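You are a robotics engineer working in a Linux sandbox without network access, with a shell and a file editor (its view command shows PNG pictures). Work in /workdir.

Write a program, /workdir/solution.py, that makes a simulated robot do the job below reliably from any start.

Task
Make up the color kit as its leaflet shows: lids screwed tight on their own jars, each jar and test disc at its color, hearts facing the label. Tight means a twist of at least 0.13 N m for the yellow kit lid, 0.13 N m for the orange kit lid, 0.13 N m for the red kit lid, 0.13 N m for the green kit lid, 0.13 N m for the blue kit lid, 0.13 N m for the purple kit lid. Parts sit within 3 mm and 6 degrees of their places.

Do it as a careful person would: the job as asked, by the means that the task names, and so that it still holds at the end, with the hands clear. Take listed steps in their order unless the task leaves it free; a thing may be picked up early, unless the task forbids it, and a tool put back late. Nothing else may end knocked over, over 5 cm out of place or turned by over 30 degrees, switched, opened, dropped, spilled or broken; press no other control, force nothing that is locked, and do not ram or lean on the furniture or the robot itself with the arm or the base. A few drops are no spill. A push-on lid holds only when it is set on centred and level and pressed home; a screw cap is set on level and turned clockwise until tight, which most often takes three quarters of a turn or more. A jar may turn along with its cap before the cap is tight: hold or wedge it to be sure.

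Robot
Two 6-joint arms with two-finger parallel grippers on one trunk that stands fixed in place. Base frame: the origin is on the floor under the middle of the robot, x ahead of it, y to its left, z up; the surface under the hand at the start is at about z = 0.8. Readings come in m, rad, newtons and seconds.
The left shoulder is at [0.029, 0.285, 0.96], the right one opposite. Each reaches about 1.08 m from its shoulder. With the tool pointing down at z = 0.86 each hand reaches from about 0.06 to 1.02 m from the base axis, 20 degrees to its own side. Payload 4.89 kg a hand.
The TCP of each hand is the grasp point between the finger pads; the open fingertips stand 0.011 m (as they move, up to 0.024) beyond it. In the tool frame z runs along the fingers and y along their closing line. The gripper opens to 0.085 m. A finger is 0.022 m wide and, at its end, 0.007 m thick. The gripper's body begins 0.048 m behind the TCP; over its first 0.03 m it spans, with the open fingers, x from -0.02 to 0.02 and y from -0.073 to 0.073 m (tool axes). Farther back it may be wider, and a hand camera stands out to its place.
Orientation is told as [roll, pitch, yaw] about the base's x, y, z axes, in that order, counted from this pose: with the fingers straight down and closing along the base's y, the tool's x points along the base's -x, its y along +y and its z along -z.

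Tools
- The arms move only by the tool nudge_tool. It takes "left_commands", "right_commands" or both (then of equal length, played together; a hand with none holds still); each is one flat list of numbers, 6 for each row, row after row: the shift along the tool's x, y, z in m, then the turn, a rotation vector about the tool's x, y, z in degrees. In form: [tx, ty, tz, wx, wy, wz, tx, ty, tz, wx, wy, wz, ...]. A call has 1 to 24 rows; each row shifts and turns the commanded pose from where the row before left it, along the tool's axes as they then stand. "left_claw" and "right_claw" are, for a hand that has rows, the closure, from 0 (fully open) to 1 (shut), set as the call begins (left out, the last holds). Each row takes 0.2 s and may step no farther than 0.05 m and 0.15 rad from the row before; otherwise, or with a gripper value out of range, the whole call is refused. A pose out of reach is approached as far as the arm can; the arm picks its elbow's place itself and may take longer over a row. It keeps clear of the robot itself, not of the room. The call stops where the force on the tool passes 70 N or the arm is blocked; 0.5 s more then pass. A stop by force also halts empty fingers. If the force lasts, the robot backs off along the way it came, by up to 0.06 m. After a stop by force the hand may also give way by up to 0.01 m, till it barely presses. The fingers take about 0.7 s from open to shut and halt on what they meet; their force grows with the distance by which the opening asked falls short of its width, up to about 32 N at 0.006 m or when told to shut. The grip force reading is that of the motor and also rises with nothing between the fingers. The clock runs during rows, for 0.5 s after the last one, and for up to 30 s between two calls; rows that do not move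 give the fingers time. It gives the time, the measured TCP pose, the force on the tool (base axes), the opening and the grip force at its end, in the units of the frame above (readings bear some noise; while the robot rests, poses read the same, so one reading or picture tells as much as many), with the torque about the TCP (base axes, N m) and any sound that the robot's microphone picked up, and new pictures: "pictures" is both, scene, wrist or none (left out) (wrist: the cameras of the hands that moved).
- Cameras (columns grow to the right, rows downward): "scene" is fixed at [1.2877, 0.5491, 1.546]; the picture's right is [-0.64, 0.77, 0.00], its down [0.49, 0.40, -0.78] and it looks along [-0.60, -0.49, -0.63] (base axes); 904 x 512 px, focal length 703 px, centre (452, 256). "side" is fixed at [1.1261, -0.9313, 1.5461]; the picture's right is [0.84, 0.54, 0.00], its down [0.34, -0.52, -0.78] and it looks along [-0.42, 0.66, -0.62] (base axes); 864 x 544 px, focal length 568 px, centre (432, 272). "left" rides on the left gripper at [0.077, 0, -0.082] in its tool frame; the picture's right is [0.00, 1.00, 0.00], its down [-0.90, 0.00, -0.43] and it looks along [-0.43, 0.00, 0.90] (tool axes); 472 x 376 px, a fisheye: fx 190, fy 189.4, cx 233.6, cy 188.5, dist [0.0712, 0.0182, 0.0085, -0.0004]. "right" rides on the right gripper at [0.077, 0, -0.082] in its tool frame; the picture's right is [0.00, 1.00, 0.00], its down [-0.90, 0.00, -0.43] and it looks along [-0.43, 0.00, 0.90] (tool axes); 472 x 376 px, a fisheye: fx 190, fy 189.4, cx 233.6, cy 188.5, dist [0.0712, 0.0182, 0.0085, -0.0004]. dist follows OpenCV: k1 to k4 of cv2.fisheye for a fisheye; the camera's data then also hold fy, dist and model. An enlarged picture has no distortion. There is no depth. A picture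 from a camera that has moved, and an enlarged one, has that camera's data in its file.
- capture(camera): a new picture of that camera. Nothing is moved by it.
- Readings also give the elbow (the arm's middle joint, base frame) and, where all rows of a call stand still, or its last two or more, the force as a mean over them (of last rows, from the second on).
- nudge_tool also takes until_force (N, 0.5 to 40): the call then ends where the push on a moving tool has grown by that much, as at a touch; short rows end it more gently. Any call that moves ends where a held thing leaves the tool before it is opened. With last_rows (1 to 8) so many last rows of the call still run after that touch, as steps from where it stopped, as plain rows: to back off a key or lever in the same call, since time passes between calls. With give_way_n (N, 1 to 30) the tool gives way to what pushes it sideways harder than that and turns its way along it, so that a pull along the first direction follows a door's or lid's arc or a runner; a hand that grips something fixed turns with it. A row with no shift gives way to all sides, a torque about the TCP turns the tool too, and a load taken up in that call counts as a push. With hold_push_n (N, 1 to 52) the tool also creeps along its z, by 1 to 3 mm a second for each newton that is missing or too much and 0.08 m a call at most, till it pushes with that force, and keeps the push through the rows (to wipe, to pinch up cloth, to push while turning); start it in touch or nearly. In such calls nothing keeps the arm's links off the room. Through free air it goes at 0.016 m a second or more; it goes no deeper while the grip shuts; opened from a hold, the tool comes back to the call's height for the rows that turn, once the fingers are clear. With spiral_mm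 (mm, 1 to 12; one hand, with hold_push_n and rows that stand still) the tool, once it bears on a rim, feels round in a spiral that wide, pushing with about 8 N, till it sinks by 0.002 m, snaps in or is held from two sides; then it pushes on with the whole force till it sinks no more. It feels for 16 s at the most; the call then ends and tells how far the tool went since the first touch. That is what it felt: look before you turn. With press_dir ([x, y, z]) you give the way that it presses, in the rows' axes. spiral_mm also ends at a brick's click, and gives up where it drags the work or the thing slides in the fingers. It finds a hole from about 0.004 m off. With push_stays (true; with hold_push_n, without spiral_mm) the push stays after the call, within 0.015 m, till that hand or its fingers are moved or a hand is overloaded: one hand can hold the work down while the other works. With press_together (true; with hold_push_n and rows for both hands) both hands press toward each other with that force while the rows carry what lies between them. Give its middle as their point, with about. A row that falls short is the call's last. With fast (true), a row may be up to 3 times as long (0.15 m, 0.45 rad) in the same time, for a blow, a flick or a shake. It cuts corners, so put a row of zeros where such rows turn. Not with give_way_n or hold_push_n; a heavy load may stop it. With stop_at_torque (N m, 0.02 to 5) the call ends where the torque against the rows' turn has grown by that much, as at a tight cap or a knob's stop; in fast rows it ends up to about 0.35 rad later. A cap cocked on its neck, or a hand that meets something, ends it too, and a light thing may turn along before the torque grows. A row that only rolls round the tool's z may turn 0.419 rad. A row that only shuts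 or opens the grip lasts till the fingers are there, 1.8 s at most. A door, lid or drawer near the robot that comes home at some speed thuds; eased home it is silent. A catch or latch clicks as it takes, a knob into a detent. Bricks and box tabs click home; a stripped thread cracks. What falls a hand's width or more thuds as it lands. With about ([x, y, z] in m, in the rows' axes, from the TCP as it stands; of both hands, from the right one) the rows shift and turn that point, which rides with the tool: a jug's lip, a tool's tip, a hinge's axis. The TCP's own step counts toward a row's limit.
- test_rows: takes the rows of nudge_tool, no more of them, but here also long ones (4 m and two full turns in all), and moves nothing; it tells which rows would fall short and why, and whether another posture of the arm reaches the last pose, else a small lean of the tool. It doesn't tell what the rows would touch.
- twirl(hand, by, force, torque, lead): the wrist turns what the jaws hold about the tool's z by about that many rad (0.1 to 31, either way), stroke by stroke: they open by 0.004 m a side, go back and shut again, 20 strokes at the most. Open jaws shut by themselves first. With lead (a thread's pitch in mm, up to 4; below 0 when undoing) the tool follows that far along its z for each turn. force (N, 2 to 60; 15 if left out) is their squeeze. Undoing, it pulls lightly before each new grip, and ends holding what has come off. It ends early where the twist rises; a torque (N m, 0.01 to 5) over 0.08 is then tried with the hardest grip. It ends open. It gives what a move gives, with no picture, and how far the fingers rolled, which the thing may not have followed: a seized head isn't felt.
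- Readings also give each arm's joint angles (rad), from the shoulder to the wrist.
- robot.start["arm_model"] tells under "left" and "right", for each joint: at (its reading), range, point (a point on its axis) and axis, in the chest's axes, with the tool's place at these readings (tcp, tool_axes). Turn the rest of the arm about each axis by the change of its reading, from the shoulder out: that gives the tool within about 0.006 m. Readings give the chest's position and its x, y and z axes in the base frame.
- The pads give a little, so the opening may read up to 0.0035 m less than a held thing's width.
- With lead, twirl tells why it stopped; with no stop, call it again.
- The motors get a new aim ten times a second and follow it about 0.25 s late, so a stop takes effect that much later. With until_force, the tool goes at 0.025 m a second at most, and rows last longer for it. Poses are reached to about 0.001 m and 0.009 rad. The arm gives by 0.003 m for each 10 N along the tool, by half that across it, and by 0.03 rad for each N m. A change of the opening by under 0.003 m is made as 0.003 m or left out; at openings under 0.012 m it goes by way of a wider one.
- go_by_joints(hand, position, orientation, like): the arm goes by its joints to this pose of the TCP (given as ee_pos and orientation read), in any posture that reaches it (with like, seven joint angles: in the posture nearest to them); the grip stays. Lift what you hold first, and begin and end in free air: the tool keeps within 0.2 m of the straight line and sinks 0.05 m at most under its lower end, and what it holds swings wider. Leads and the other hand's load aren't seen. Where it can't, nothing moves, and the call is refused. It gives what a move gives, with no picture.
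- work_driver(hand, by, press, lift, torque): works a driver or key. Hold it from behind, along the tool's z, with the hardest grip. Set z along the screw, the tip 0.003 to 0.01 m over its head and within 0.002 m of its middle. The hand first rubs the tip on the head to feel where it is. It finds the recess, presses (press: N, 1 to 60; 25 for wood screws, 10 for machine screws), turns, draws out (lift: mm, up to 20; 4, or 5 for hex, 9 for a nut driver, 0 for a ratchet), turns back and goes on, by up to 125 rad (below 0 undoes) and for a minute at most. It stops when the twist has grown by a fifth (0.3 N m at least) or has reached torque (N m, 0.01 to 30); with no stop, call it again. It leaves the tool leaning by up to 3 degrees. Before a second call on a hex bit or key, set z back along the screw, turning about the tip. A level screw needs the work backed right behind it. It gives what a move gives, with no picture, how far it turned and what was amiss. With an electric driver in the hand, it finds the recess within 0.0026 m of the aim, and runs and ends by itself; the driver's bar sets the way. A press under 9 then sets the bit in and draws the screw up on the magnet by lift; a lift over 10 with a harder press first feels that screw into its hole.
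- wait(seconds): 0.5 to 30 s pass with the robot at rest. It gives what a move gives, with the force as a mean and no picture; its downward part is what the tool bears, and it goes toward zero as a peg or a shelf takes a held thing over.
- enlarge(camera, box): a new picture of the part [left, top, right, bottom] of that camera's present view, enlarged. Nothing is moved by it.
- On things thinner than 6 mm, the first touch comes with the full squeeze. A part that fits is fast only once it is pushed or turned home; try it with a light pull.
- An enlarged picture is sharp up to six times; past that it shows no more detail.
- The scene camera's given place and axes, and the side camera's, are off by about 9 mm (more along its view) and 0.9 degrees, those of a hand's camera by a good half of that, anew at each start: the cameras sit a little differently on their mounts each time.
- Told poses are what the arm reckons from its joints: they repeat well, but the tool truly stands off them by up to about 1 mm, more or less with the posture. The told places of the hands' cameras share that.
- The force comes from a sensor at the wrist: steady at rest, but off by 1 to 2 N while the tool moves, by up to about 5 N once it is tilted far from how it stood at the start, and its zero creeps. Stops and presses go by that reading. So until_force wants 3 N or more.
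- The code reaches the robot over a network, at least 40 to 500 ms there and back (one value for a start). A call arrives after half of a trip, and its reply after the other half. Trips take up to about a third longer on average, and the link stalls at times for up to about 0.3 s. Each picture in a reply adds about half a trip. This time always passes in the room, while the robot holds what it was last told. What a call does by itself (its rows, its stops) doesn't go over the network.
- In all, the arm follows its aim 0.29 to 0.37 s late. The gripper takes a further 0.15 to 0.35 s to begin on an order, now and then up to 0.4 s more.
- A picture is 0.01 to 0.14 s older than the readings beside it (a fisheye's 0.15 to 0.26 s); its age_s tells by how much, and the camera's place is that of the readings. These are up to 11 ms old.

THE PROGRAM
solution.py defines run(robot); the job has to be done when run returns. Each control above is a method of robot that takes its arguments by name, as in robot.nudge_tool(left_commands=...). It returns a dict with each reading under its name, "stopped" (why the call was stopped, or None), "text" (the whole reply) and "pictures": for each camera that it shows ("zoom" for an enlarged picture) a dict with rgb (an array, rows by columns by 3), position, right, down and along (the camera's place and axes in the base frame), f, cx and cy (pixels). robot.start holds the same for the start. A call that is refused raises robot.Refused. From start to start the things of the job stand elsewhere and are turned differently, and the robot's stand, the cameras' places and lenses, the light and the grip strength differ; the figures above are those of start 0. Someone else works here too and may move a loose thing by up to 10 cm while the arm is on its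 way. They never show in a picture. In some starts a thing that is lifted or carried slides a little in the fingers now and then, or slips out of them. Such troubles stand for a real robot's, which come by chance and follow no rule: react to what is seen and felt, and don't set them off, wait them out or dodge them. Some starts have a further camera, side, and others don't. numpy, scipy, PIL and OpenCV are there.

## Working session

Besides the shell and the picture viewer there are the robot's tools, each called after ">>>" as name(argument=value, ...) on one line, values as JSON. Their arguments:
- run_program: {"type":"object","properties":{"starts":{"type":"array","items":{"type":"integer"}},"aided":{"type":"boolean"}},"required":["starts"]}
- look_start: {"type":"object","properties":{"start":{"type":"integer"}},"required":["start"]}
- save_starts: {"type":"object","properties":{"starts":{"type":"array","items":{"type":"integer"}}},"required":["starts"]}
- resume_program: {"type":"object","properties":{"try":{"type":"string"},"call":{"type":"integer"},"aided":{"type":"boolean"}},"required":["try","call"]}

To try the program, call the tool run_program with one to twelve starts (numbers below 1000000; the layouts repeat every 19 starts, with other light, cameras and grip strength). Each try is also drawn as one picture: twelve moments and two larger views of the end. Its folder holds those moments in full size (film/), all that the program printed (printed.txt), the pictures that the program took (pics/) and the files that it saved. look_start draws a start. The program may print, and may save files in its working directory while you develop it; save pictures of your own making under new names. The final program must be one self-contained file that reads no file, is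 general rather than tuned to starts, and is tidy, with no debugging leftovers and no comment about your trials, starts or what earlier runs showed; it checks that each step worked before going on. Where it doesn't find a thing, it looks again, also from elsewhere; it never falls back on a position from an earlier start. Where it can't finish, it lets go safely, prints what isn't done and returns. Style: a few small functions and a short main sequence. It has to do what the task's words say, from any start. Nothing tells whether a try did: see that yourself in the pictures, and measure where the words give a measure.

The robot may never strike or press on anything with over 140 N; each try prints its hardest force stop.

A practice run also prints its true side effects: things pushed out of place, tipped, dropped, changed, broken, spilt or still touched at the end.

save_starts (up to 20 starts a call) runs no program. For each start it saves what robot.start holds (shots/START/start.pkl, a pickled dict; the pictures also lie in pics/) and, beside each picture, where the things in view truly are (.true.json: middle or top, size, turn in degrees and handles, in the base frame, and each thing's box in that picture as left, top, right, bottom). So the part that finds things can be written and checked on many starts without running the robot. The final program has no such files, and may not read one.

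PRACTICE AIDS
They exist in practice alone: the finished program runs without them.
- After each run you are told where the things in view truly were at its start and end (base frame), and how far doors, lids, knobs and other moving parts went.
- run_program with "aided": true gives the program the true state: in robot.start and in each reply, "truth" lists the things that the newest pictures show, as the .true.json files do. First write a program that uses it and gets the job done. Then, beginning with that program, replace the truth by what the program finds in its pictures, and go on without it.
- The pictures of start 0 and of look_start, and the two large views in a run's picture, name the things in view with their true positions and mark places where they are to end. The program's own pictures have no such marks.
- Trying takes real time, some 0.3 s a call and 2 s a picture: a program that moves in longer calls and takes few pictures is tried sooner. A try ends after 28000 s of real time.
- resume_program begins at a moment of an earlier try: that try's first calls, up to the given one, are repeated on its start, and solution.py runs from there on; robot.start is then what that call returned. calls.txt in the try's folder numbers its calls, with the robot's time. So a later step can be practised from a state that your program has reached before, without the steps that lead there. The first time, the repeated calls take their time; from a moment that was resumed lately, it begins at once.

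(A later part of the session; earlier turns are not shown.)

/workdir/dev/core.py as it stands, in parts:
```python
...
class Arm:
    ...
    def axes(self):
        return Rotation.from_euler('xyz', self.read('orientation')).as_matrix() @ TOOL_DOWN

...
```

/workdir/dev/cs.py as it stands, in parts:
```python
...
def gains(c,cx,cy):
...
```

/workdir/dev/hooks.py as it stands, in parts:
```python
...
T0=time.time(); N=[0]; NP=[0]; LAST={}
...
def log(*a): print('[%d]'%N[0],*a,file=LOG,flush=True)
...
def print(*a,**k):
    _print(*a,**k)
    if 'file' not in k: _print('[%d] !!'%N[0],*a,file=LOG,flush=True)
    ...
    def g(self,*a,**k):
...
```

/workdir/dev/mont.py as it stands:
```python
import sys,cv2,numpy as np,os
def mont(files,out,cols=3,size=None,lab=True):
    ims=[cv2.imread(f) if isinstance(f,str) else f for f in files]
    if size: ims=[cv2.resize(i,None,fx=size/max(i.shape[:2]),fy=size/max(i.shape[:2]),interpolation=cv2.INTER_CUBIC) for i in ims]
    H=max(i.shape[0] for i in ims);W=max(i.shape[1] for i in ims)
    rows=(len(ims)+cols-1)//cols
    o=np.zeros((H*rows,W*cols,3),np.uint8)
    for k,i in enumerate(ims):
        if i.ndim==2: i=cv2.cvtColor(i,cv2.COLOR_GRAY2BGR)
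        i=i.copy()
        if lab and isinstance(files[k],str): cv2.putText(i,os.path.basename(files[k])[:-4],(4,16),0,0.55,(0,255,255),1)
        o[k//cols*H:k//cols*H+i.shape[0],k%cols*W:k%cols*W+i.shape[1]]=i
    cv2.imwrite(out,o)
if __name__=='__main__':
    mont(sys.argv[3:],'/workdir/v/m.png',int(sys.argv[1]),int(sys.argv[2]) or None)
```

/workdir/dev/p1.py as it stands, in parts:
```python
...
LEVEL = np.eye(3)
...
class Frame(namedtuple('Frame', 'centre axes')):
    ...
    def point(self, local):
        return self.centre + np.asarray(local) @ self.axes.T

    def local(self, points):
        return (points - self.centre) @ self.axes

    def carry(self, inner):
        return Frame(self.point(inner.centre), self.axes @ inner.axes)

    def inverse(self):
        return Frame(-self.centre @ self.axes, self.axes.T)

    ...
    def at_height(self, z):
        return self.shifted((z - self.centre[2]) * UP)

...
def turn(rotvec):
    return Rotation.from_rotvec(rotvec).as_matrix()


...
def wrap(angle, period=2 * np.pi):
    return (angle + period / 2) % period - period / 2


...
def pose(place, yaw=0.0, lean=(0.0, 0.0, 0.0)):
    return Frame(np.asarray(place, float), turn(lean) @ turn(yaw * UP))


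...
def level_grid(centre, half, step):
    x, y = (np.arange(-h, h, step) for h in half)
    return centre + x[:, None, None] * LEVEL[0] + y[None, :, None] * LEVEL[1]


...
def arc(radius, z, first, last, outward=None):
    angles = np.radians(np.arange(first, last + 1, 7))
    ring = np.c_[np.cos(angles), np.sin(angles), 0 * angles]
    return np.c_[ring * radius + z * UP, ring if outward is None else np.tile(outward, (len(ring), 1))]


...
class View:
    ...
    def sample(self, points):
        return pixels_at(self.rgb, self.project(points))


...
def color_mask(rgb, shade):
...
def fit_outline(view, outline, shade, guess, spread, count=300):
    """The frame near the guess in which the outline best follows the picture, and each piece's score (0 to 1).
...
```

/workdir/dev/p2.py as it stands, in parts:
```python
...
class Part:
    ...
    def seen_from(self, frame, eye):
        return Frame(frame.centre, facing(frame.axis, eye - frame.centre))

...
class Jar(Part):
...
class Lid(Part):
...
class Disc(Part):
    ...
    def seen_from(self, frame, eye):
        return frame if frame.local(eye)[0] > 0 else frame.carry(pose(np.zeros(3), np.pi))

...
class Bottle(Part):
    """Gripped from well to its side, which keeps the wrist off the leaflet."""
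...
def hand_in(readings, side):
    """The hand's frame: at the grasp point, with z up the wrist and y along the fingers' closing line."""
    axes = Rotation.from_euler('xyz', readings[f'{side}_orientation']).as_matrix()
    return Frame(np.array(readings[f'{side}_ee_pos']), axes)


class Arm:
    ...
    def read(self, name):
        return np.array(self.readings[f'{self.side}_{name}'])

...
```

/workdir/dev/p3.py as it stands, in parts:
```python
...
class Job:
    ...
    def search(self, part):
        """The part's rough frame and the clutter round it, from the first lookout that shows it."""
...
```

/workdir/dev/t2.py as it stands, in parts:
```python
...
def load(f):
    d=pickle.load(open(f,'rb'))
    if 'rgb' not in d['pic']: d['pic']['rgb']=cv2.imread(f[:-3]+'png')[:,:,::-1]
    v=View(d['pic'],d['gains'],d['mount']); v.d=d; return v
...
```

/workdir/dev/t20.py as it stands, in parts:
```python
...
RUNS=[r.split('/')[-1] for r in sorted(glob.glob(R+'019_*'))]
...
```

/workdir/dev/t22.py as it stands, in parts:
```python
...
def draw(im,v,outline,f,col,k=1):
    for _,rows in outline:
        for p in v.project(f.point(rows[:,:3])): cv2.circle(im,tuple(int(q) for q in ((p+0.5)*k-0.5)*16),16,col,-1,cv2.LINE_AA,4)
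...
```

```bash
cd /workdir/runs; for s in 21 22 31 30; do echo "-- $s"; grep -h -B2 'met something' 019_start$s/log.txt | grep -v -e ' rack ' -e '^--' -e '!!'| sed -E 's/ Tz \S+//; s/\(.true., //; s/row ([0-9]+).*/r\1/' | cut -c1-130; done; echo; grep -h -B9 'blue jar: not in its' 019_start35/log.txt | sed -E 's/ Tz \S+//; s/\(.true., //; s/row ([0-9]+).*/r\1/' | cut -c1-130;  grep -h -B3 -e 'gone from' -e 'not found' 019_start31/log.txt 019_start36/log.txt 019_start27/log.txt | grep -B3 -e 'jar: ' -e 'disc: ' -e 'lid: ' | sed -E 's/ Tz \S+//; s/\(.true., //; s/row ([0-9]+).*/r\1/' | cut -c1-130; for s in 21 22 24 26 27 28 30 31 34 35 36 42; do echo -n "$s:$(grep -c 'rack_stands True' 019_start$s/log.txt)/$(grep -c 'rack_stands' 019_start$s/log.txt) "; done
```

```text
-- 21
[356]   sight 1.9 [546.7, -244.8, 812.4] y178.0 t0.2  
[358]     l [4] [546.7, -244.7, 834.2] y-59.8 t0.2 F [0.3, -0.2, 0.1] w 0.0533 r15
[372]   sight 1.9 [547.0, -245.1, 812.1] y178.1 t0.2  
[374]     l [4] [546.5, -245.8, 834.1] y-75.2 t0.5 F [0.4, -0.3, 0.1] w 0.0533 r15
-- 22
[354]   sight 1.9 [513.2, -339.2, 811.6] y-178.9 t0.3  
[356]     r [4] [514.0, -338.7, 835.9] y-59.7 t0.4 F [-0.6, -0.1, 1.5] w 0.0532 r15
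-- 31
[155]   sight 1.2 [756.4, -181.3, 816.6] y-173.2 t4.6  [763.0, 266.0, 820.0], 175.0, 0)
[157]     r [4] [757.2, -179.8, 840.5] y-120.1 t4.5 F [-0.8, 0.5, 0.6] w 0.0526 r15
[197]   sight 1.2 [755.9, -181.5, 817.0] y-176.7 t3.3  [763.0, 266.0, 820.0], 175.0, 0)
[199]     r [4] [758.0, -179.7, 842.1] y-44.9 t3.4 F [-0.7, -0.1, 0.1] w 0.0518 r15
-- 30
[615]   sight 1.7 [658.4, -226.3, 822.1] y174.6 t6.2 roll -6.0 lean -1.6 [654.0, -221.0, 826.0], -93.0, 5)
[617]     l [4] [659.3, -210.1, 847.4] y84.5 t34.7 F [2.4, 2.1, -0.7] w 0.0144 r18
[695]   sight 1.8 [655.9, -338.0, 821.1] y171.8 t1.1 roll -0.2 lean 1.1 [650.0, -331.0, 826.0], -96.0, 3)
[697]     l [4] [658.7, -322.0, 847.4] y81.8 t34.8 F [2.4, 1.3, -0.3] w 0.0134 r18

[75]   sight 1.5 [561.5, 27.6, 869.5] y179.2 t17.1  [551.0, 28.0, 877.0], -46.0, 1)
[76]     l [4] [534.3, 28.2, 861.2] y-0.4 t17.0 F [-1.5, 0.7, 0.0] w 0.0367 r16
[77]     l [8] [535.8, 27.9, 859.7] y-0.4 t17.3 F [1.1, 1.3, 7.5] w 0.0367  
[78]     l [8, 3] [535.8, 30.7, 856.5] y0.7 t17.2 F [-3.8, -0.2, 6.7] w 0.0367  ['the left tool went since the first touch: [0.000
[78]   insert True
[79]     l [] [535.9, 30.8, 856.5] y0.7 t17.1 F [-1.5, 0.2, -0.5] w 0.0464  
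[82]   rack [577.5, 0.3, 821.0] y-0.1 t0.0 ([0.577, 0.0, 0.813], -90.0)
[84]   sight 3.1 [542.7, 31.2, 834.1] y-180.0 t1.0  [541.0, 31.0, 835.0], -44.0, 0)
[84]   seated blue jar False None
[84] !! blue jar: not in its place
[173]     r [] [691.6, 81.8, 1148.9] y-0.8 t0.3 F [-0.2, -0.3, 0.4] w 0.0698  ['right hand out of reach, approached as far as the 
[175]   rack [679.4, 98.9, 821.0] y-1.4 t0.0 ([0.678, 0.099, 0.813], -91.0)
[177]   sight 1.0 [755.5, -181.4, 817.6] y-158.3 t15.9  [763.0, 266.0, 820.0], 175.0, 0)
[177] !! orange jar: gone from where it was seen
--
[574]   sight 0.1 [655.5, -278.4, 826.0] y160.0 t0.1 roll -0.0 lean -0.1 [556.0, -173.0, 826.0], -94.0, 8)
[575]   sight 0.3 [700.6, -281.4, 827.3] y-176.4 t4.2 roll 3.1 lean 2.9 [556.0, -173.0, 826.0], -94.0, 8)
[578]   sight 0.9 [559.8, -174.6, 825.0] y174.1 t1.1 roll -0.1 lean -1.1 [556.0, -173.0, 826.0], -94.0, 8)
[578] !! red disc: gone from where it was seen
--
[408]   seated red lid True [ 0.8 -0.7 -2.6]
[408] == orange lid clock 676.8 real 2458
[412]   sight 0.0 [771.9, -287.8, 807.7] y159.8 t21.4  
[422] !! orange lid: not found
21:17/20 22:16/20 24:17/21 26:17/19 27:16/19 28:18/20 30:16/20 31:16/19 34:16/20 35:19/22 36:16/20 42:16/20 
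```

```bash
cd /workdir/runs; grep -A22 -m1 '== orange jar' 019_start31/log.txt | grep -e sight -e == | cut -c1-120; grep -A14 -m1 '== orange lid' 019_start27/log.txt | grep -e sight -e == -e '!!'| cut -c1-120; ls 019_start31/p01[34]*.png 019_start27/p04[01]*.png | xargs -n1 basename | tr '\n' ' '; cd ..;  python3 dev/mont.py 4 380 runs/019_start31/p0155.png runs/019_start21/p0356.png runs/019_start22/p0354.png runs/019_start35/p0075.png runs/019_start36/p0578.png runs/019_start27/p0411.png runs/019_start27/p0412.png  runs/019_start27/p0415.png
```

```text
[136] == orange jar clock 233.9 real 748
[141]   sight 0.0 [613.2, 479.8, 823.0] y-66.6 t5.5  ('true', [763.0, 266.0, 820.0], 175.0, 0)
[148]   sight 1.1 [756.1, -186.9, 818.7] y159.2 t3.2  ('true', [763.0, 266.0, 820.0], 175.0, 0)
[155]   sight 1.2 [756.4, -181.3, 816.6] y-173.2 t4.6  ('true', [763.0, 266.0, 820.0], 175.0, 0)
[163]   sight 0.0 [734.4, 124.9, 828.0] y-178.6 t0.3  ('true', [763.0, 266.0, 820.0], 175.0, 0)
[170]   sight 1.5 [755.1, -185.0, 818.8] y159.9 t16.0  ('true', [763.0, 266.0, 820.0], 175.0, 0)
[177]   sight 1.0 [755.5, -181.4, 817.6] y-158.3 t15.9  ('true', [763.0, 266.0, 820.0], 175.0, 0)
[183]   sight 0.0 [734.2, 125.6, 828.0] y-178.9 t0.7  ('true', [763.0, 266.0, 820.0], 175.0, 0)
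[408] == orange lid clock 676.8 real 2458
[412]   sight 0.0 [771.9, -287.8, 807.7] y159.8 t21.4  
[422] !! orange lid: not found
[429]   sight 0.0 [771.9, -287.3, 808.3] y160.1 t21.7  
[440]   sight 2.0 [637.5, 388.3, 811.1] y-71.3 t12.6  
[443]   sight 1.9 [635.2, 389.2, 811.2] y-164.7 t12.8  
[451]   sight 1.4 [749.4, 22.1, 893.4] y173.7 t0.1  
p0406.png p0408.png p0411.png p0412.png p0415.png p0134.png p0136.png p0140.png p0141.png p0144.png p0147.png p0148.png 
```

View /workdir/v/m.png

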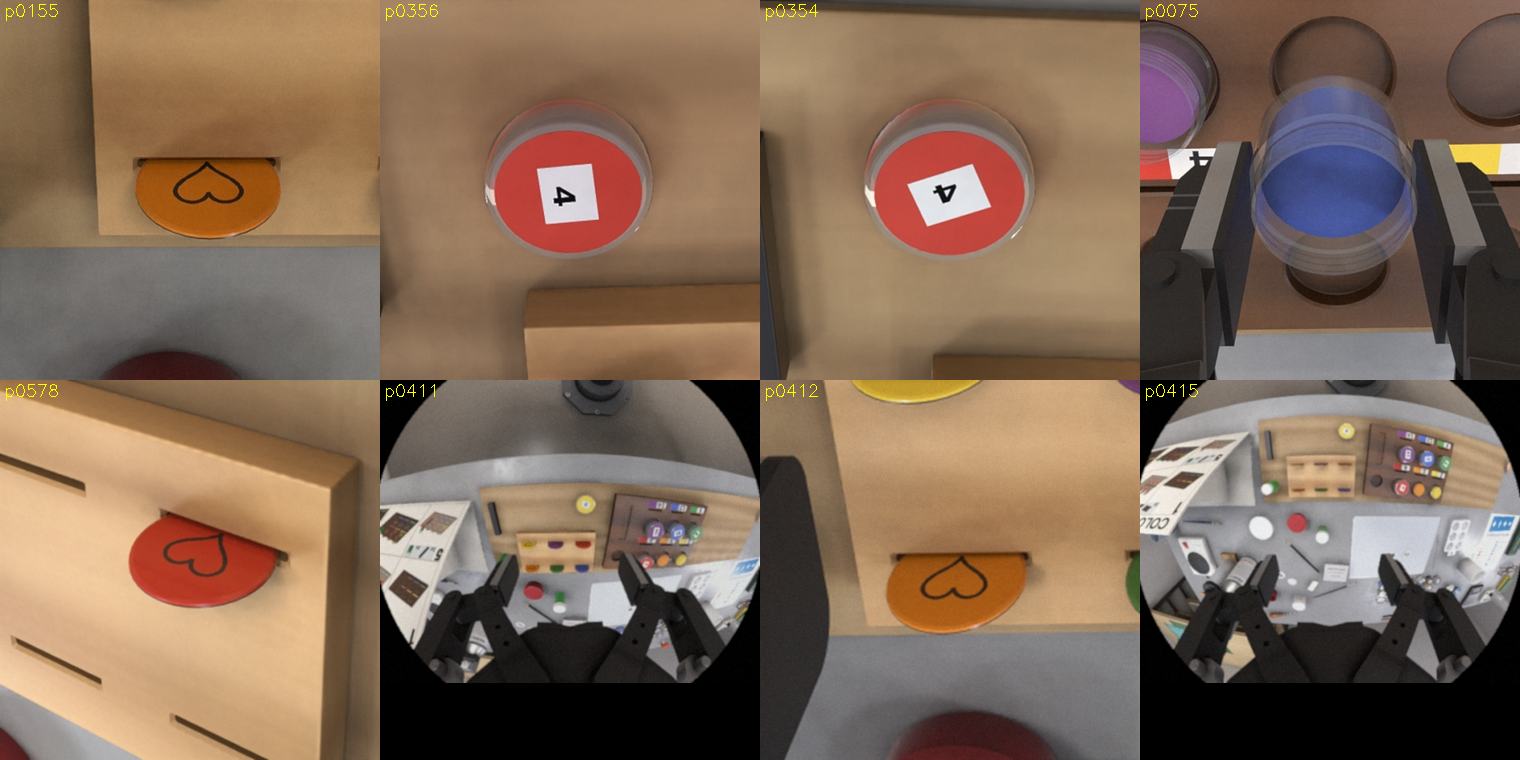

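```bash
cd /workdir/dev; cat > t24.py <<'E'
from t22 import *
ims=[]
for f,part,c in (('019_start31/p0140',Jar('orange'),(0.763,0.266)),('019_start31/p0144',Jar('orange'),(0.763,0.266)),('019_start27/p0418',Lid('orange'),(0.636,0.389)),('019_start27/p0421',Lid('orange'),(0.636,0.389))):
    import os
    if not os.path.exists(R+f+'.pkl'): print('no',f,[os.path.basename(x) for x in sorted(glob.glob(R+f[:-2]+'*.pkl'))]); continue
    v=load(R+f+'.pkl'); pts=level_grid((*c,part.patch_height),(0.09,0.09),0.0005); rgb=v.sample(pts); m=color_mask(rgb,part.shade)
    im=(rgb[:,:,::-1]*255).astype(np.uint8); ims+= [im,np.where(m[...,None],255,im//3).astype(np.uint8)]
    hsv=cv2.cvtColor(rgb,cv2.COLOR_RGB2HSV); print(f,v.eye.centre.round(2),v.gains.round(2),hsv[170:190,160:170].mean((0,1)).round(2),np.median(hsv.reshape(-1,3),0).round(2))
mont(ims,'/workdir/v/m.png',4,360)
E
python3 t24.py
```

```text
Traceback (most recent call last):
  File "/workdir/dev/t24.py", line 8, in <module>
    hsv=cv2.cvtColor(rgb,cv2.COLOR_RGB2HSV); print(f,v.eye.centre.round(2),v.gains.round(2),hsv[170:190,160:170].mean((0,1)).round(2),np.median(hsv.reshape(-1,3),0).round(2))
                                                                           ^^^^^^^
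AttributeError: 'View' object has no attribute 'gains'
```

View /workdir/v/m.png

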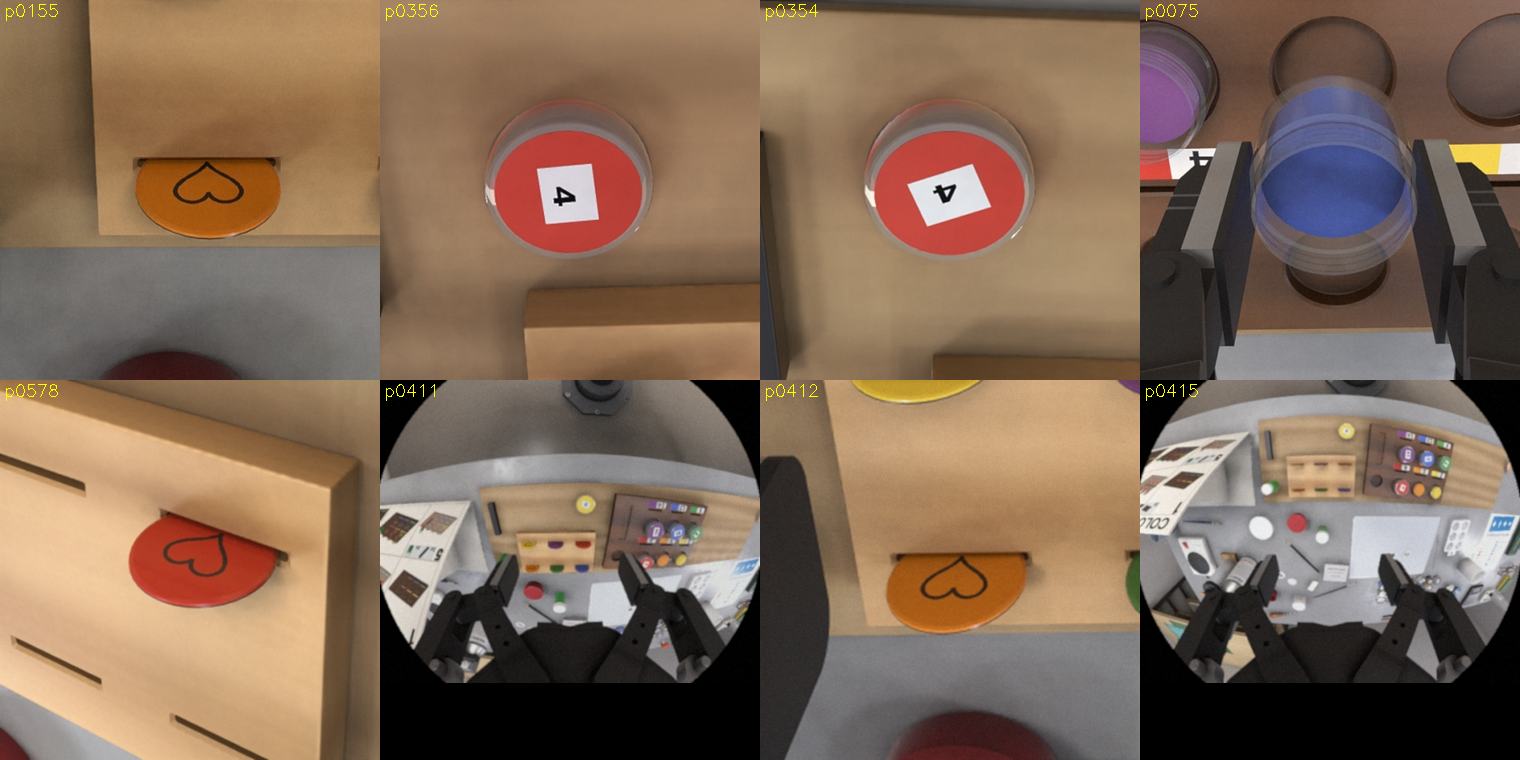

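```bash
cd /workdir/dev; sed -i "s/v.gains.round/v.d['gains'].round/" t24.py; rm ../v/m.png; python3 t24.py
```

```text
019_start31/p0140 [0.67 0.35 1.14] [0.98 1.01 1.02] [35.48  0.58  0.97] [33.65  0.33  0.8 ]
019_start31/p0144 [0.6  0.25 1.16] [0.98 1.01 1.02] [34.06  0.58  0.97] [33.97  0.33  0.79]
no 019_start27/p0418 ['p0406.pkl', 'p0408.pkl', 'p0411.pkl', 'p0412.pkl', 'p0415.pkl', 'p0420.pkl', 'p0422.pkl', 'p0428.pkl', 'p0429.pkl', 'p0432.pkl', 'p0437.pkl', 'p0439.pkl', 'p0440.pkl', 'p0443.pkl', 'p0450.pkl', 'p0451.pkl', 'p0456.pkl', 'p0458.pkl', 'p0466.pkl', 'p0474.pkl', 'p0481.pkl', 'p0488.pkl', 'p0495.pkl', 'p0497.pkl']
no 019_start27/p0421 ['p0406.pkl', 'p0408.pkl', 'p0411.pkl', 'p0412.pkl', 'p0415.pkl', 'p0420.pkl', 'p0422.pkl', 'p0428.pkl', 'p0429.pkl', 'p0432.pkl', 'p0437.pkl', 'p0439.pkl', 'p0440.pkl', 'p0443.pkl', 'p0450.pkl', 'p0451.pkl', 'p0456.pkl', 'p0458.pkl', 'p0466.pkl', 'p0474.pkl', 'p0481.pkl', 'p0488.pkl', 'p0495.pkl', 'p0497.pkl']
```

View /workdir/v/m.png

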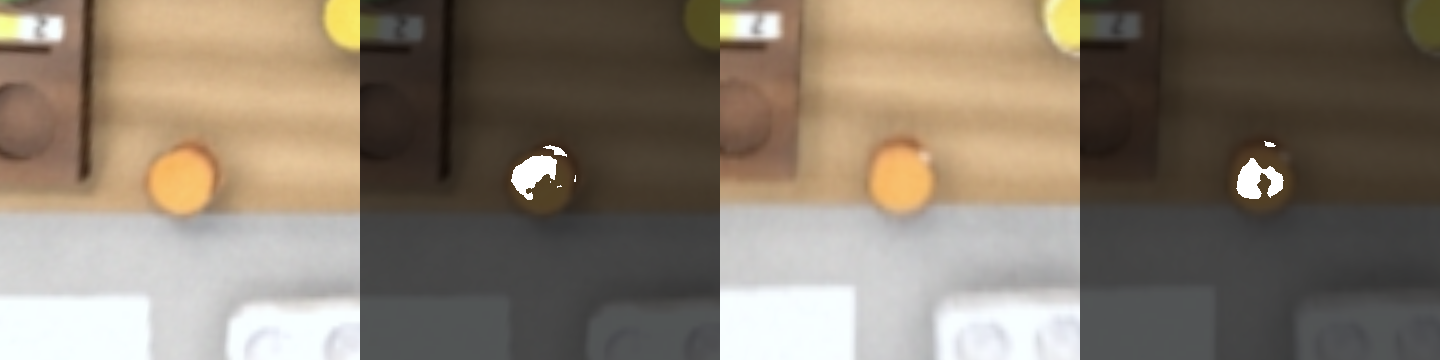

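```bash
cd /workdir/dev; cat > t25.py <<'E'
from t22 import *
import collections
def tname(p):
    c,k=p.split(); return {'jar':'%s kit jar','lid':'%s kit lid','disc':'%s test disc','block':'%s block','bottle':'%s kit bottle'}[k]%c
def mk(p):
    c,k=p.split(); return globals()[k.capitalize()](c)
def steps(run):
    """(kind of look, file, part, score, frame line)"""
    L=open(R+run+'/log.txt').read().split('\n'); part=None; out=[]
    for i,l in enumerate(L):
        m=re.match(r'\[(\d+)\] == (\w+ \w+)',l)
        if m: part=m[2]
        m=re.match(r'\[(\d+)\]   sight ([-\d.]+) \[(.*?)\] y(\S+) t(\S+)',l)
        if m:
            n=re.search(r'seated (\w+ \w+)',L[i+1]); f=R+run+'/p%04d.pkl'%int(m[1]); c=np.array(eval(m[3]))/1000
            d=pickle.load(open(f,'rb')); h=d['readings'][d['side']+'_ee_pos'][2]
            kind='seat' if n else 'held' if c[2]>0.86 else 'far' if h>0.98 else 'near'
            out.append((kind,f,n[1] if n else part,float(m[2]),c,float(m[5])))
    return out
if __name__=='__main__':
    A=[s for run in RUNS for s in steps(run)]; pickle.dump(A,open('/workdir/v/steps19.pkl','wb'))
    G=collections.defaultdict(list)
    for kind,f,p,s,c,t in A: G[p.split()[1],kind].append(s)
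    for k in sorted(G):
        s=np.sort(G[k]); print(k,len(s),'<0.5:',(s<0.5).sum(),s[s>=0.5][:16])
E
python3 t25.py
```

```text
('block', 'far') 41 <0.5: 6 [0.5 0.9 1.  1.  1.1 1.1 1.1 1.1 1.1 1.1 1.1 1.1 1.2 1.3 1.4 1.5]
('block', 'near') 32 <0.5: 0 [0.6 0.7 0.7 0.7 0.7 0.7 0.8 0.8 0.8 0.8 0.8 0.8 0.8 0.8 0.8 0.9]
('block', 'seat') 24 <0.5: 0 [0.7 0.8 0.8 0.8 0.9 0.9 1.1 1.1 1.1 1.1 1.1 1.1 1.1 1.1 1.2 1.2]
('bottle', 'far') 26 <0.5: 6 [0.8 0.8 0.8 0.8 0.8 0.9 0.9 1.  1.3 1.3 1.3 1.3 1.3 1.4 1.4 1.4]
('bottle', 'near') 12 <0.5: 0 [1.1 1.2 1.3 1.3 1.3 1.4 1.4 1.4 1.4 1.4 1.5 1.5]
('bottle', 'seat') 30 <0.5: 0 [1.4 1.4 1.4 1.4 1.4 1.4 1.4 1.4 1.4 1.4 1.4 1.4 1.4 1.5 1.5 1.5]
('disc', 'far') 116 <0.5: 40 [1.4 1.6 1.6 1.6 1.6 1.7 1.7 1.7 1.7 1.7 1.7 1.7 1.7 1.7 1.7 1.7]
('disc', 'near') 76 <0.5: 0 [0.9 1.4 1.4 1.4 1.5 1.5 1.5 1.5 1.5 1.5 1.5 1.5 1.5 1.6 1.6 1.6]
('disc', 'seat') 197 <0.5: 4 [0.5 0.5 0.5 0.5 0.6 0.6 0.6 0.6 0.6 0.6 0.6 0.6 0.6 0.6 0.6 0.6]
('jar', 'far') 117 <0.5: 39 [1.1 1.1 1.5 1.5 2.1 2.1 2.1 2.2 2.2 2.2 2.2 2.2 2.3 2.3 2.3 2.3]
('jar', 'held') 75 <0.5: 0 [0.6 0.7 0.7 0.8 0.8 0.8 0.8 0.9 0.9 0.9 0.9 1.  1.  1.  1.  1. ]
('jar', 'near') 78 <0.5: 0 [1.  1.2 1.2 1.4 1.7 1.7 1.8 1.9 1.9 1.9 1.9 2.  2.  2.  2.  2. ]
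('jar', 'seat') 79 <0.5: 5 [2.  2.1 2.1 2.1 2.1 2.2 2.2 2.2 2.2 2.2 2.3 2.3 2.3 2.3 2.3 2.3]
('lid', 'far') 110 <0.5: 29 [0.9 0.9 0.9 1.  1.  1.5 1.6 1.6 1.6 1.6 1.6 1.6 1.6 1.6 1.7 1.7]
('lid', 'held') 72 <0.5: 0 [0.7 0.9 1.1 1.1 1.1 1.2 1.2 1.2 1.2 1.2 1.2 1.2 1.2 1.2 1.2 1.2]
('lid', 'near') 223 <0.5: 1 [1.4 1.4 1.4 1.5 1.5 1.5 1.5 1.5 1.5 1.5 1.5 1.5 1.5 1.5 1.5 1.5]
('lid', 'seat') 257 <0.5: 7 [1.4 1.4 1.4 1.4 1.4 1.5 1.5 1.5 1.5 1.5 1.5 1.5 1.5 1.5 1.5 1.5]
```

```bash
cd /workdir/dev; cat > t26.py <<'E'
from t25 import *
A=pickle.load(open('/workdir/v/steps19.pkl','rb'))
H=[a for a in A if a[0]=='held' and 'jar' in a[2]]
def expected(v):
    h=hand_in(v.d['readings'],v.d['side']); return h.carry(Jar.grips[0].inverse())
if __name__=='__main__':
  ims=[]; E=[]
  for i,(k,f,p,s,c,t) in enumerate(H):
    v=load(f); T=tr(v,tname(p)); g=expected(v)
    if T: E.append(np.r_[(c-T['centre'])*1000,(g.centre-T['centre'])*1000,t,T['tilt']])
    if i%10==3:
        im=np.ascontiguousarray((v.rgb[:,:,::-1]*255).astype(np.uint8)); draw(im,v,Jar.held_outline,Jar('red').seen_from(pose(T['centre']),v.eye.centre),(0,255,255)); ims.append(im)
  E=np.array(E); print('mean',E.mean(0).round(1),'sd',E.std(0).round(1),'max',np.abs(E-E.mean(0)).max(0).round(1)); print(np.sort(E[:,6]).round()[-20:],np.sort(E[:,7])[-8:])
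  mont(ims[:8],'/workdir/v/m.png',4,380)
E
rm ../v/m.png; python3 t26.py
```

```text
mean [-0.8  0.2  1.9  0.  -0.3  1.4  1.7  1.3] sd [2.3 0.8 1.8 0.7 0.5 0.9 3.8 2.7] max [11.3  2.5  9.4  2.8  1.4  2.4 17.7 16.7]
[ 1.  1.  1.  1.  1.  1.  1.  1.  1.  1.  1.  1.  1.  2.  4. 12. 12. 16. 17. 19.] [ 1.  1.  1.  1.  3. 10. 13. 18.]
```

View /workdir/v/m.png

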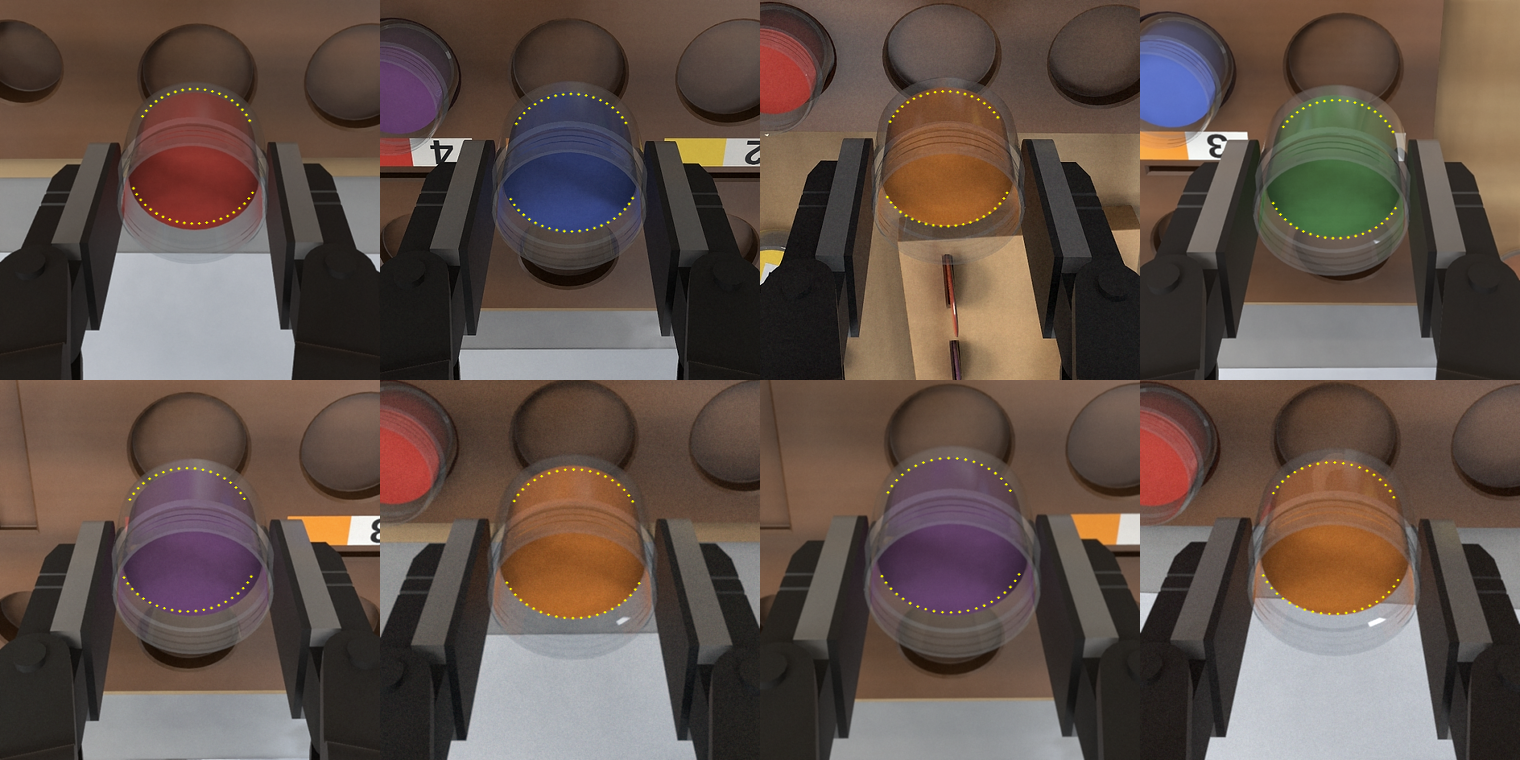

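```bash
cd /workdir/dev; cat > t27.py <<'E'
from t26 import *
D=[]
for k,f,p,s,c,t in H:
    v=load(f); T=tr(v,tname(p))
    if T: D.append((v,mk(p),T,expected(v)))
far=arc(0.0157,0.0022,110,250); bot=arc(0.0157,-0.012,-63,63); rim=arc(0.0163,0.014,-56,56); wide=arc(0.0157,0.0022,96,264)
def trial(name,O,spread,favour=1.15):
    E=[];S=[]
    for v,part,T,g in D:
        g=part.seen_from(g,v.eye.centre); fits=[]
        for fr,fa in (1,1),(0.1,favour):
            f,s=fit_outline(v,O,part.shade,g,np.multiply(spread,(1,1,1,fr,fr,1)),160); fits.append((np.mean(s)*fa,f,np.mean(s)))
        _,f,s=max(fits,key=lambda x:x[0]); E.append(np.r_[(f.centre-T['centre'])*1000,np.degrees(f.tilt)-T['tilt']]); S.append(s/0.22)
    E=np.array(E); print(name,'mean',E.mean(0).round(1),'sd',E.std(0).round(1),'max',np.abs(E-E.mean(0)).max(0).round(1),'bad',(np.abs(E[:,3])>4).sum(),'s',np.sort(S)[[0,2,8,37]].round(1),flush=True)
sp=(0.002,0.0007,0.001,0.02,0.15,0.01)
if __name__=='__main__':
  trial('old tight',Jar.held_outline,sp)
  trial('pick',Jar.outline,sp)
  trial('pick+bot',[(None,np.vstack([far,rim])),(None,bot)],sp)
  trial('all',[(None,np.vstack([wide,rim,bot]))],sp)
  trial('wide',[(None,wide)],sp)
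E
time python3 t27.py
```

```text
old tight mean [-1.1  0.2  2.1 -0.2] sd [1.4 0.8 0.9 1.8] max [ 9.5  2.3  6.8 12.3] bad 3 s [0.7 0.8 0.9 1.3]
pick mean [ 0.1 -0.1  0.8 -0.2] sd [0.8 0.5 0.6 0.9] max [2.6 1.4 1.7 5.7] bad 1 s [0.9 1.  1.2 1.5]
pick+bot mean [-1.2  0.1  2.3 -0.1] sd [0.8 0.8 0.4 0.8] max [1.8 2.4 0.9 5.2] bad 1 s [0.7 0.7 0.8 1.1]
all mean [-1.2  0.1  2.2  0.2] sd [0.8 0.8 0.7 1.3] max [1.8 2.4 4.5 8.8] bad 2 s [0.4 0.5 0.6 0.9]
wide mean [-0.6 -0.   1.5 -0.3] sd [1.1 0.5 0.8 1.7] max [ 5.   1.4  3.8 11.7] bad 2 s [0.5 0.5 0.9 1.4]
real	1m0.060s
user	0m55.735s
sys	0m4.518s
```

```bash
cd /workdir/dev; cat > t28.py <<'E'
from t26 import *
for i,(k,f,p,s,c,t) in enumerate(A):
    if k=='held' and 'jar' in p:
        v=load(f); T=tr(v,tname(p))
        if T and T['tilt']>2:
            n=A[i-1]; T0=tr(load(n[1]),tname(p)); print(f[14:],p,'fit',t,'true',T['tilt'],'| before: fit',n[5],'true',T0['tilt'],((expected(v).centre-T['centre'])*1000).round(1))
E=[]
for k,f,p,s,c,t in A:
    if k=='held' and 'lid' in p:
        v=load(f); h=hand_in(v.d['readings'],v.d['side']); g=h.carry(Lid.grips[0].inverse()); E.append(np.r_[g.local(c)*1000,t])
        if np.abs(E[-1][:3]-[0,0,0]).max()>3 or t>3: print(f[14:],p,s,E[-1].round(1))
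print(np.mean(E,0).round(1),np.std(E,0).round(1))
E
python3 t28.py
```

```text
019_start24/p0100.pkl blue jar fit 3.7 true 10 | before: fit 12.0 true 1 [ 0.7 -0.   1.2]
019_start24/p0125.pkl green jar fit 12.3 true 13 | before: fit 16.2 true 14 [-2.8 -0.2  3.8]
019_start35/p0107.pkl blue jar fit 19.4 true 3 | before: fit 1.0 true 0 [ 0.5 -0.3 -0.4]
019_start35/p0114.pkl blue jar fit 16.5 true 18 | before: fit 19.4 true 3 [ 1.1 -0.8 -0.3]
019_start24/p0229.pkl purple lid 1.2 [ 3.   0.1 -1.4  0.7]
019_start31/p0257.pkl purple lid 1.3 [-1.  -0.1 -2.1  3.5]
019_start34/p0446.pkl orange lid 1.3 [ 1.4 -0.5  3.4  0.4]
[ 0.  -0.1 -1.3  0.6] [0.8 0.4 0.8 0.5]
```

```bash
cd /workdir/dev; cat > t29.py <<'E'
from t26 import *
B=[a for a in A if 'bottle' in a[2] and a[0]=='far']
dec=sorted([a for a in B if 0.5<a[3]<1.15],key=lambda a:-a[3])[:3]; tru=sorted([a for a in B if a[3]>1.15],key=lambda a:a[3])[:2]
nr=sorted([a for a in A if 'bottle' in a[2] and a[0]=='near'],key=lambda a:a[3])[:1]
ims=[]
for k,f,p,s,c,t in dec+tru+nr:
    v=load(f); im=np.ascontiguousarray((v.rgb[:,:,::-1]*255).astype(np.uint8)); draw(im,v,Bottle.outline,Bottle('green').seen_from(pose(c),v.eye.centre),(0,255,255)); ims.append(im); print(f[14:],s,c,t)
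for f in sorted(glob.glob(R+'011_start10/r*bottle*.pkl'))[:1]+[R+'011_start10/rsurvey.pkl']:
    v=load(f); ims.append(np.ascontiguousarray((v.rgb[:,:,::-1]*255).astype(np.uint8))); print(f, tr(v,'green kit bottle'))
mont(ims,'/workdir/v/m.png',4,380)
E
rm -f ../v/m.png; python3 t29.py; ls ../runs | grep 'start10$'
```

```text
019_start35/p0683.pkl 1.0 [ 0.7392 -0.2232  0.8503] 2.4
019_start21/p0686.pkl 0.9 [ 0.7409 -0.1734  0.8504] 3.0
019_start31/p0642.pkl 0.9 [ 0.8393 -0.1221  0.8507] 2.3
019_start26/p0679.pkl 1.3 [ 0.6617 -0.4022  0.8357] 0.3
019_start27/p0752.pkl 1.3 [ 0.7486 -0.3463  0.8366] 0.9
019_start28/p0658.pkl 1.1 [ 0.6407 -0.4007  0.8346] 0.7
/workdir/runs/011_start10/rsurvey.pkl {'name': 'green kit bottle', 'centre': [0.718, -0.29, 0.814], 'size': [0.028, 0.028, 0.057], 'yaw': 90.0, 'tilt': 90, 'foot_top_z': [0.798, 0.83]}
011_start10
```

View /workdir/v/m.png

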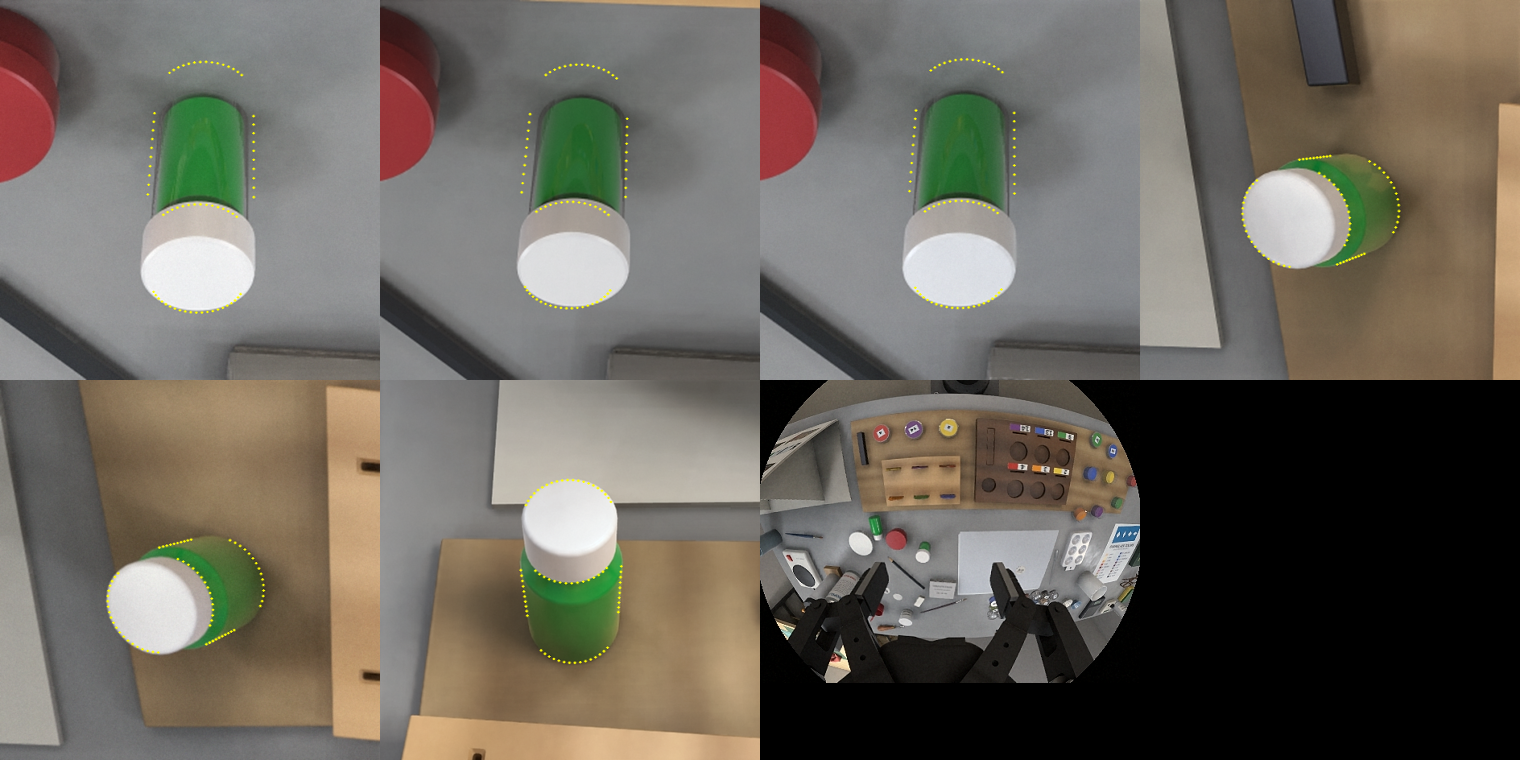

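```bash
cd /workdir/dev; cat > t30.py <<'E'
from t26 import *
t=np.radians(np.arange(0,360,5))
HEART=0.000445*np.c_[0*t,16*np.sin(t)**3,13*np.cos(t)-5*np.cos(2*t)-2*np.cos(3*t)-np.cos(4*t)]+(0.001,0,0.0011)
HEART=HEART[np.abs(HEART[:,1])>0.0003]
def heart_roll(view,frame):
    rolls=np.radians(np.arange(-180,180,2)); lines=HEART@turn(rolls[:,None]*LEVEL[0]).transpose(0,2,1)
    shifts=itertools.product([0],*[np.arange(-0.002,0.0021,0.0004)]*2); shifts=list(shifts)
    light=np.array([np.log(view.sample(frame.point(lines+s)).max(-1)+0.02).mean(1) for s in shifts])
    return rolls[light.min(0).argmin()],np.median(light)-light.min(),shifts[light.min(1).argmin()]
def data(kind):
    for k,f,p,s,c,t in A:
        if k==kind and 'disc' in p and s>0.45:
            v=load(f); T=tr(v,tname(p))
            if T and np.linalg.norm(c-T['centre'])<0.012: yield v,mk(p),T,f
if __name__=='__main__':
 for kind,step in ('near',1),('seat',3),('far',2):
  D=list(data(kind))[::step]
  for r,x,a0,a1 in (0.01587,-0.0005,-10,190),(0.01587,-0.001,30,190),(0.01587,0,-10,190):
    E=[]
    for v,part,T,fn in D:
        y=np.radians(T['yaw']+270); g=pose(np.array(T['centre'])+(0.002,0.001,0),y+0.02).at_height(0.827 if kind=='seat' else 0.826)
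        f,s=fit_outline(v,[(None,arc(r,x,a0,a1)[:,[2,0,1,5,3,4]])],part.shade,g,(0.004,0.004,0.0002,0.001,0.06,0.1),150)
        ro,d,sh=heart_roll(v,f); lean=np.degrees(np.arcsin(f.axes[2,0])); ro=np.degrees(ro)
        E.append(np.r_[(f.centre-T['centre'])[:2]*1000,np.degrees(wrap(f.yaw-y)),lean,ro,np.hypot(ro,lean)-T['tilt'],100*s[0],100*d,np.array(sh[1:])*1000])
    e=np.array(E); print(kind,len(e),x,a0,'mean',e.mean(0).round(1),'sd',e.std(0).round(1),'min s,d',np.sort(e[:,6])[:3].round(),np.sort(e[:,7])[:3].round(),flush=True)
E
time python3 t30.py
```

```text
near 76 -0.0005 -10 mean [-0.3 -0.6 -1.2  4.2  1.7  0.5 53.1 63.5 -0.5  0.2] sd [ 0.8  0.8  0.6  3.9  3.5  1.   8.3 17.1  0.1  0.3] min s,d [16. 35. 38.] [31. 36. 36.]
near 76 -0.001 30 mean [-0.5 -0.7 -0.4  3.1  1.8 -0.1 52.1 64.8 -0.6  0.5] sd [ 0.8  0.8  0.8  3.9  3.5  1.   7.7 18.   0.3  0.4] min s,d [30. 35. 37.] [31. 37. 37.]
near 76 0 -10 mean [ 0.1 -0.7 -1.2  4.2  2.1  0.7 52.8 64.5 -0.1 -0.3] sd [ 0.7  0.8  0.6  4.1  3.6  1.   8.7 17.5  0.2  0.2] min s,d [23. 25. 36.] [32. 37. 37.]
seat 65 -0.0005 -10 mean [ -0.1  -0.2  -0.6  -2.6 -13.2  10.1  40.2  58.3  -0.    0.1] sd [ 0.8  0.6  0.9  3.6 34.8 28.4  7.6 20.3  0.1  0.6] min s,d [27. 28. 29.] [26. 27. 27.]
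seat 65 -0.001 30 mean [ -0.7  -0.3  -1.2  -1.7 -10.1  10.3  45.6  58.6  -0.1   0.9] sd [ 0.8  1.   2.6  3.4 40.8 33.7  6.2 19.8  0.6  0.9] min s,d [33. 36. 36.] [17. 17. 17.]
seat 65 0 -10 mean [  0.3  -0.2  -0.6  -2.4 -15.2  11.8  40.1  60.4  -0.   -0.6] sd [ 0.7  0.6  1.   3.6 38.2 31.   7.8 19.9  0.2  0.7] min s,d [24. 25. 29.] [29. 29. 29.]
far 38 -0.0005 -10 mean [-0.2  0.  -0.4  3.9  0.9  0.  48.2 58.8 -0.  -0.1] sd [ 0.9  0.6  0.9  3.2  3.7  1.8  8.  17.1  0.2  0.4] min s,d [17. 34. 38.] [27. 30. 33.]
far 38 -0.001 30 mean [-0.5  0.1  0.1  3.4  0.7 -0.4 49.7 56.3 -0.   0.4] sd [ 1.1  0.6  1.1  3.1  3.6  1.9  5.6 16.4  0.3  0.5] min s,d [37. 39. 41.] [27. 30. 31.]
far 38 0 -10 mean [ 0.2 -0.  -0.4  4.1  0.4 -0.3 48.  59.5  0.  -0.6] sd [ 0.9  0.6  0.9  3.   2.8  1.4  6.6 16.3  0.   0.4] min s,d [31. 34. 38.] [33. 36. 38.]
real	1m38.680s
user	1m33.683s
sys	0m2.558s
```

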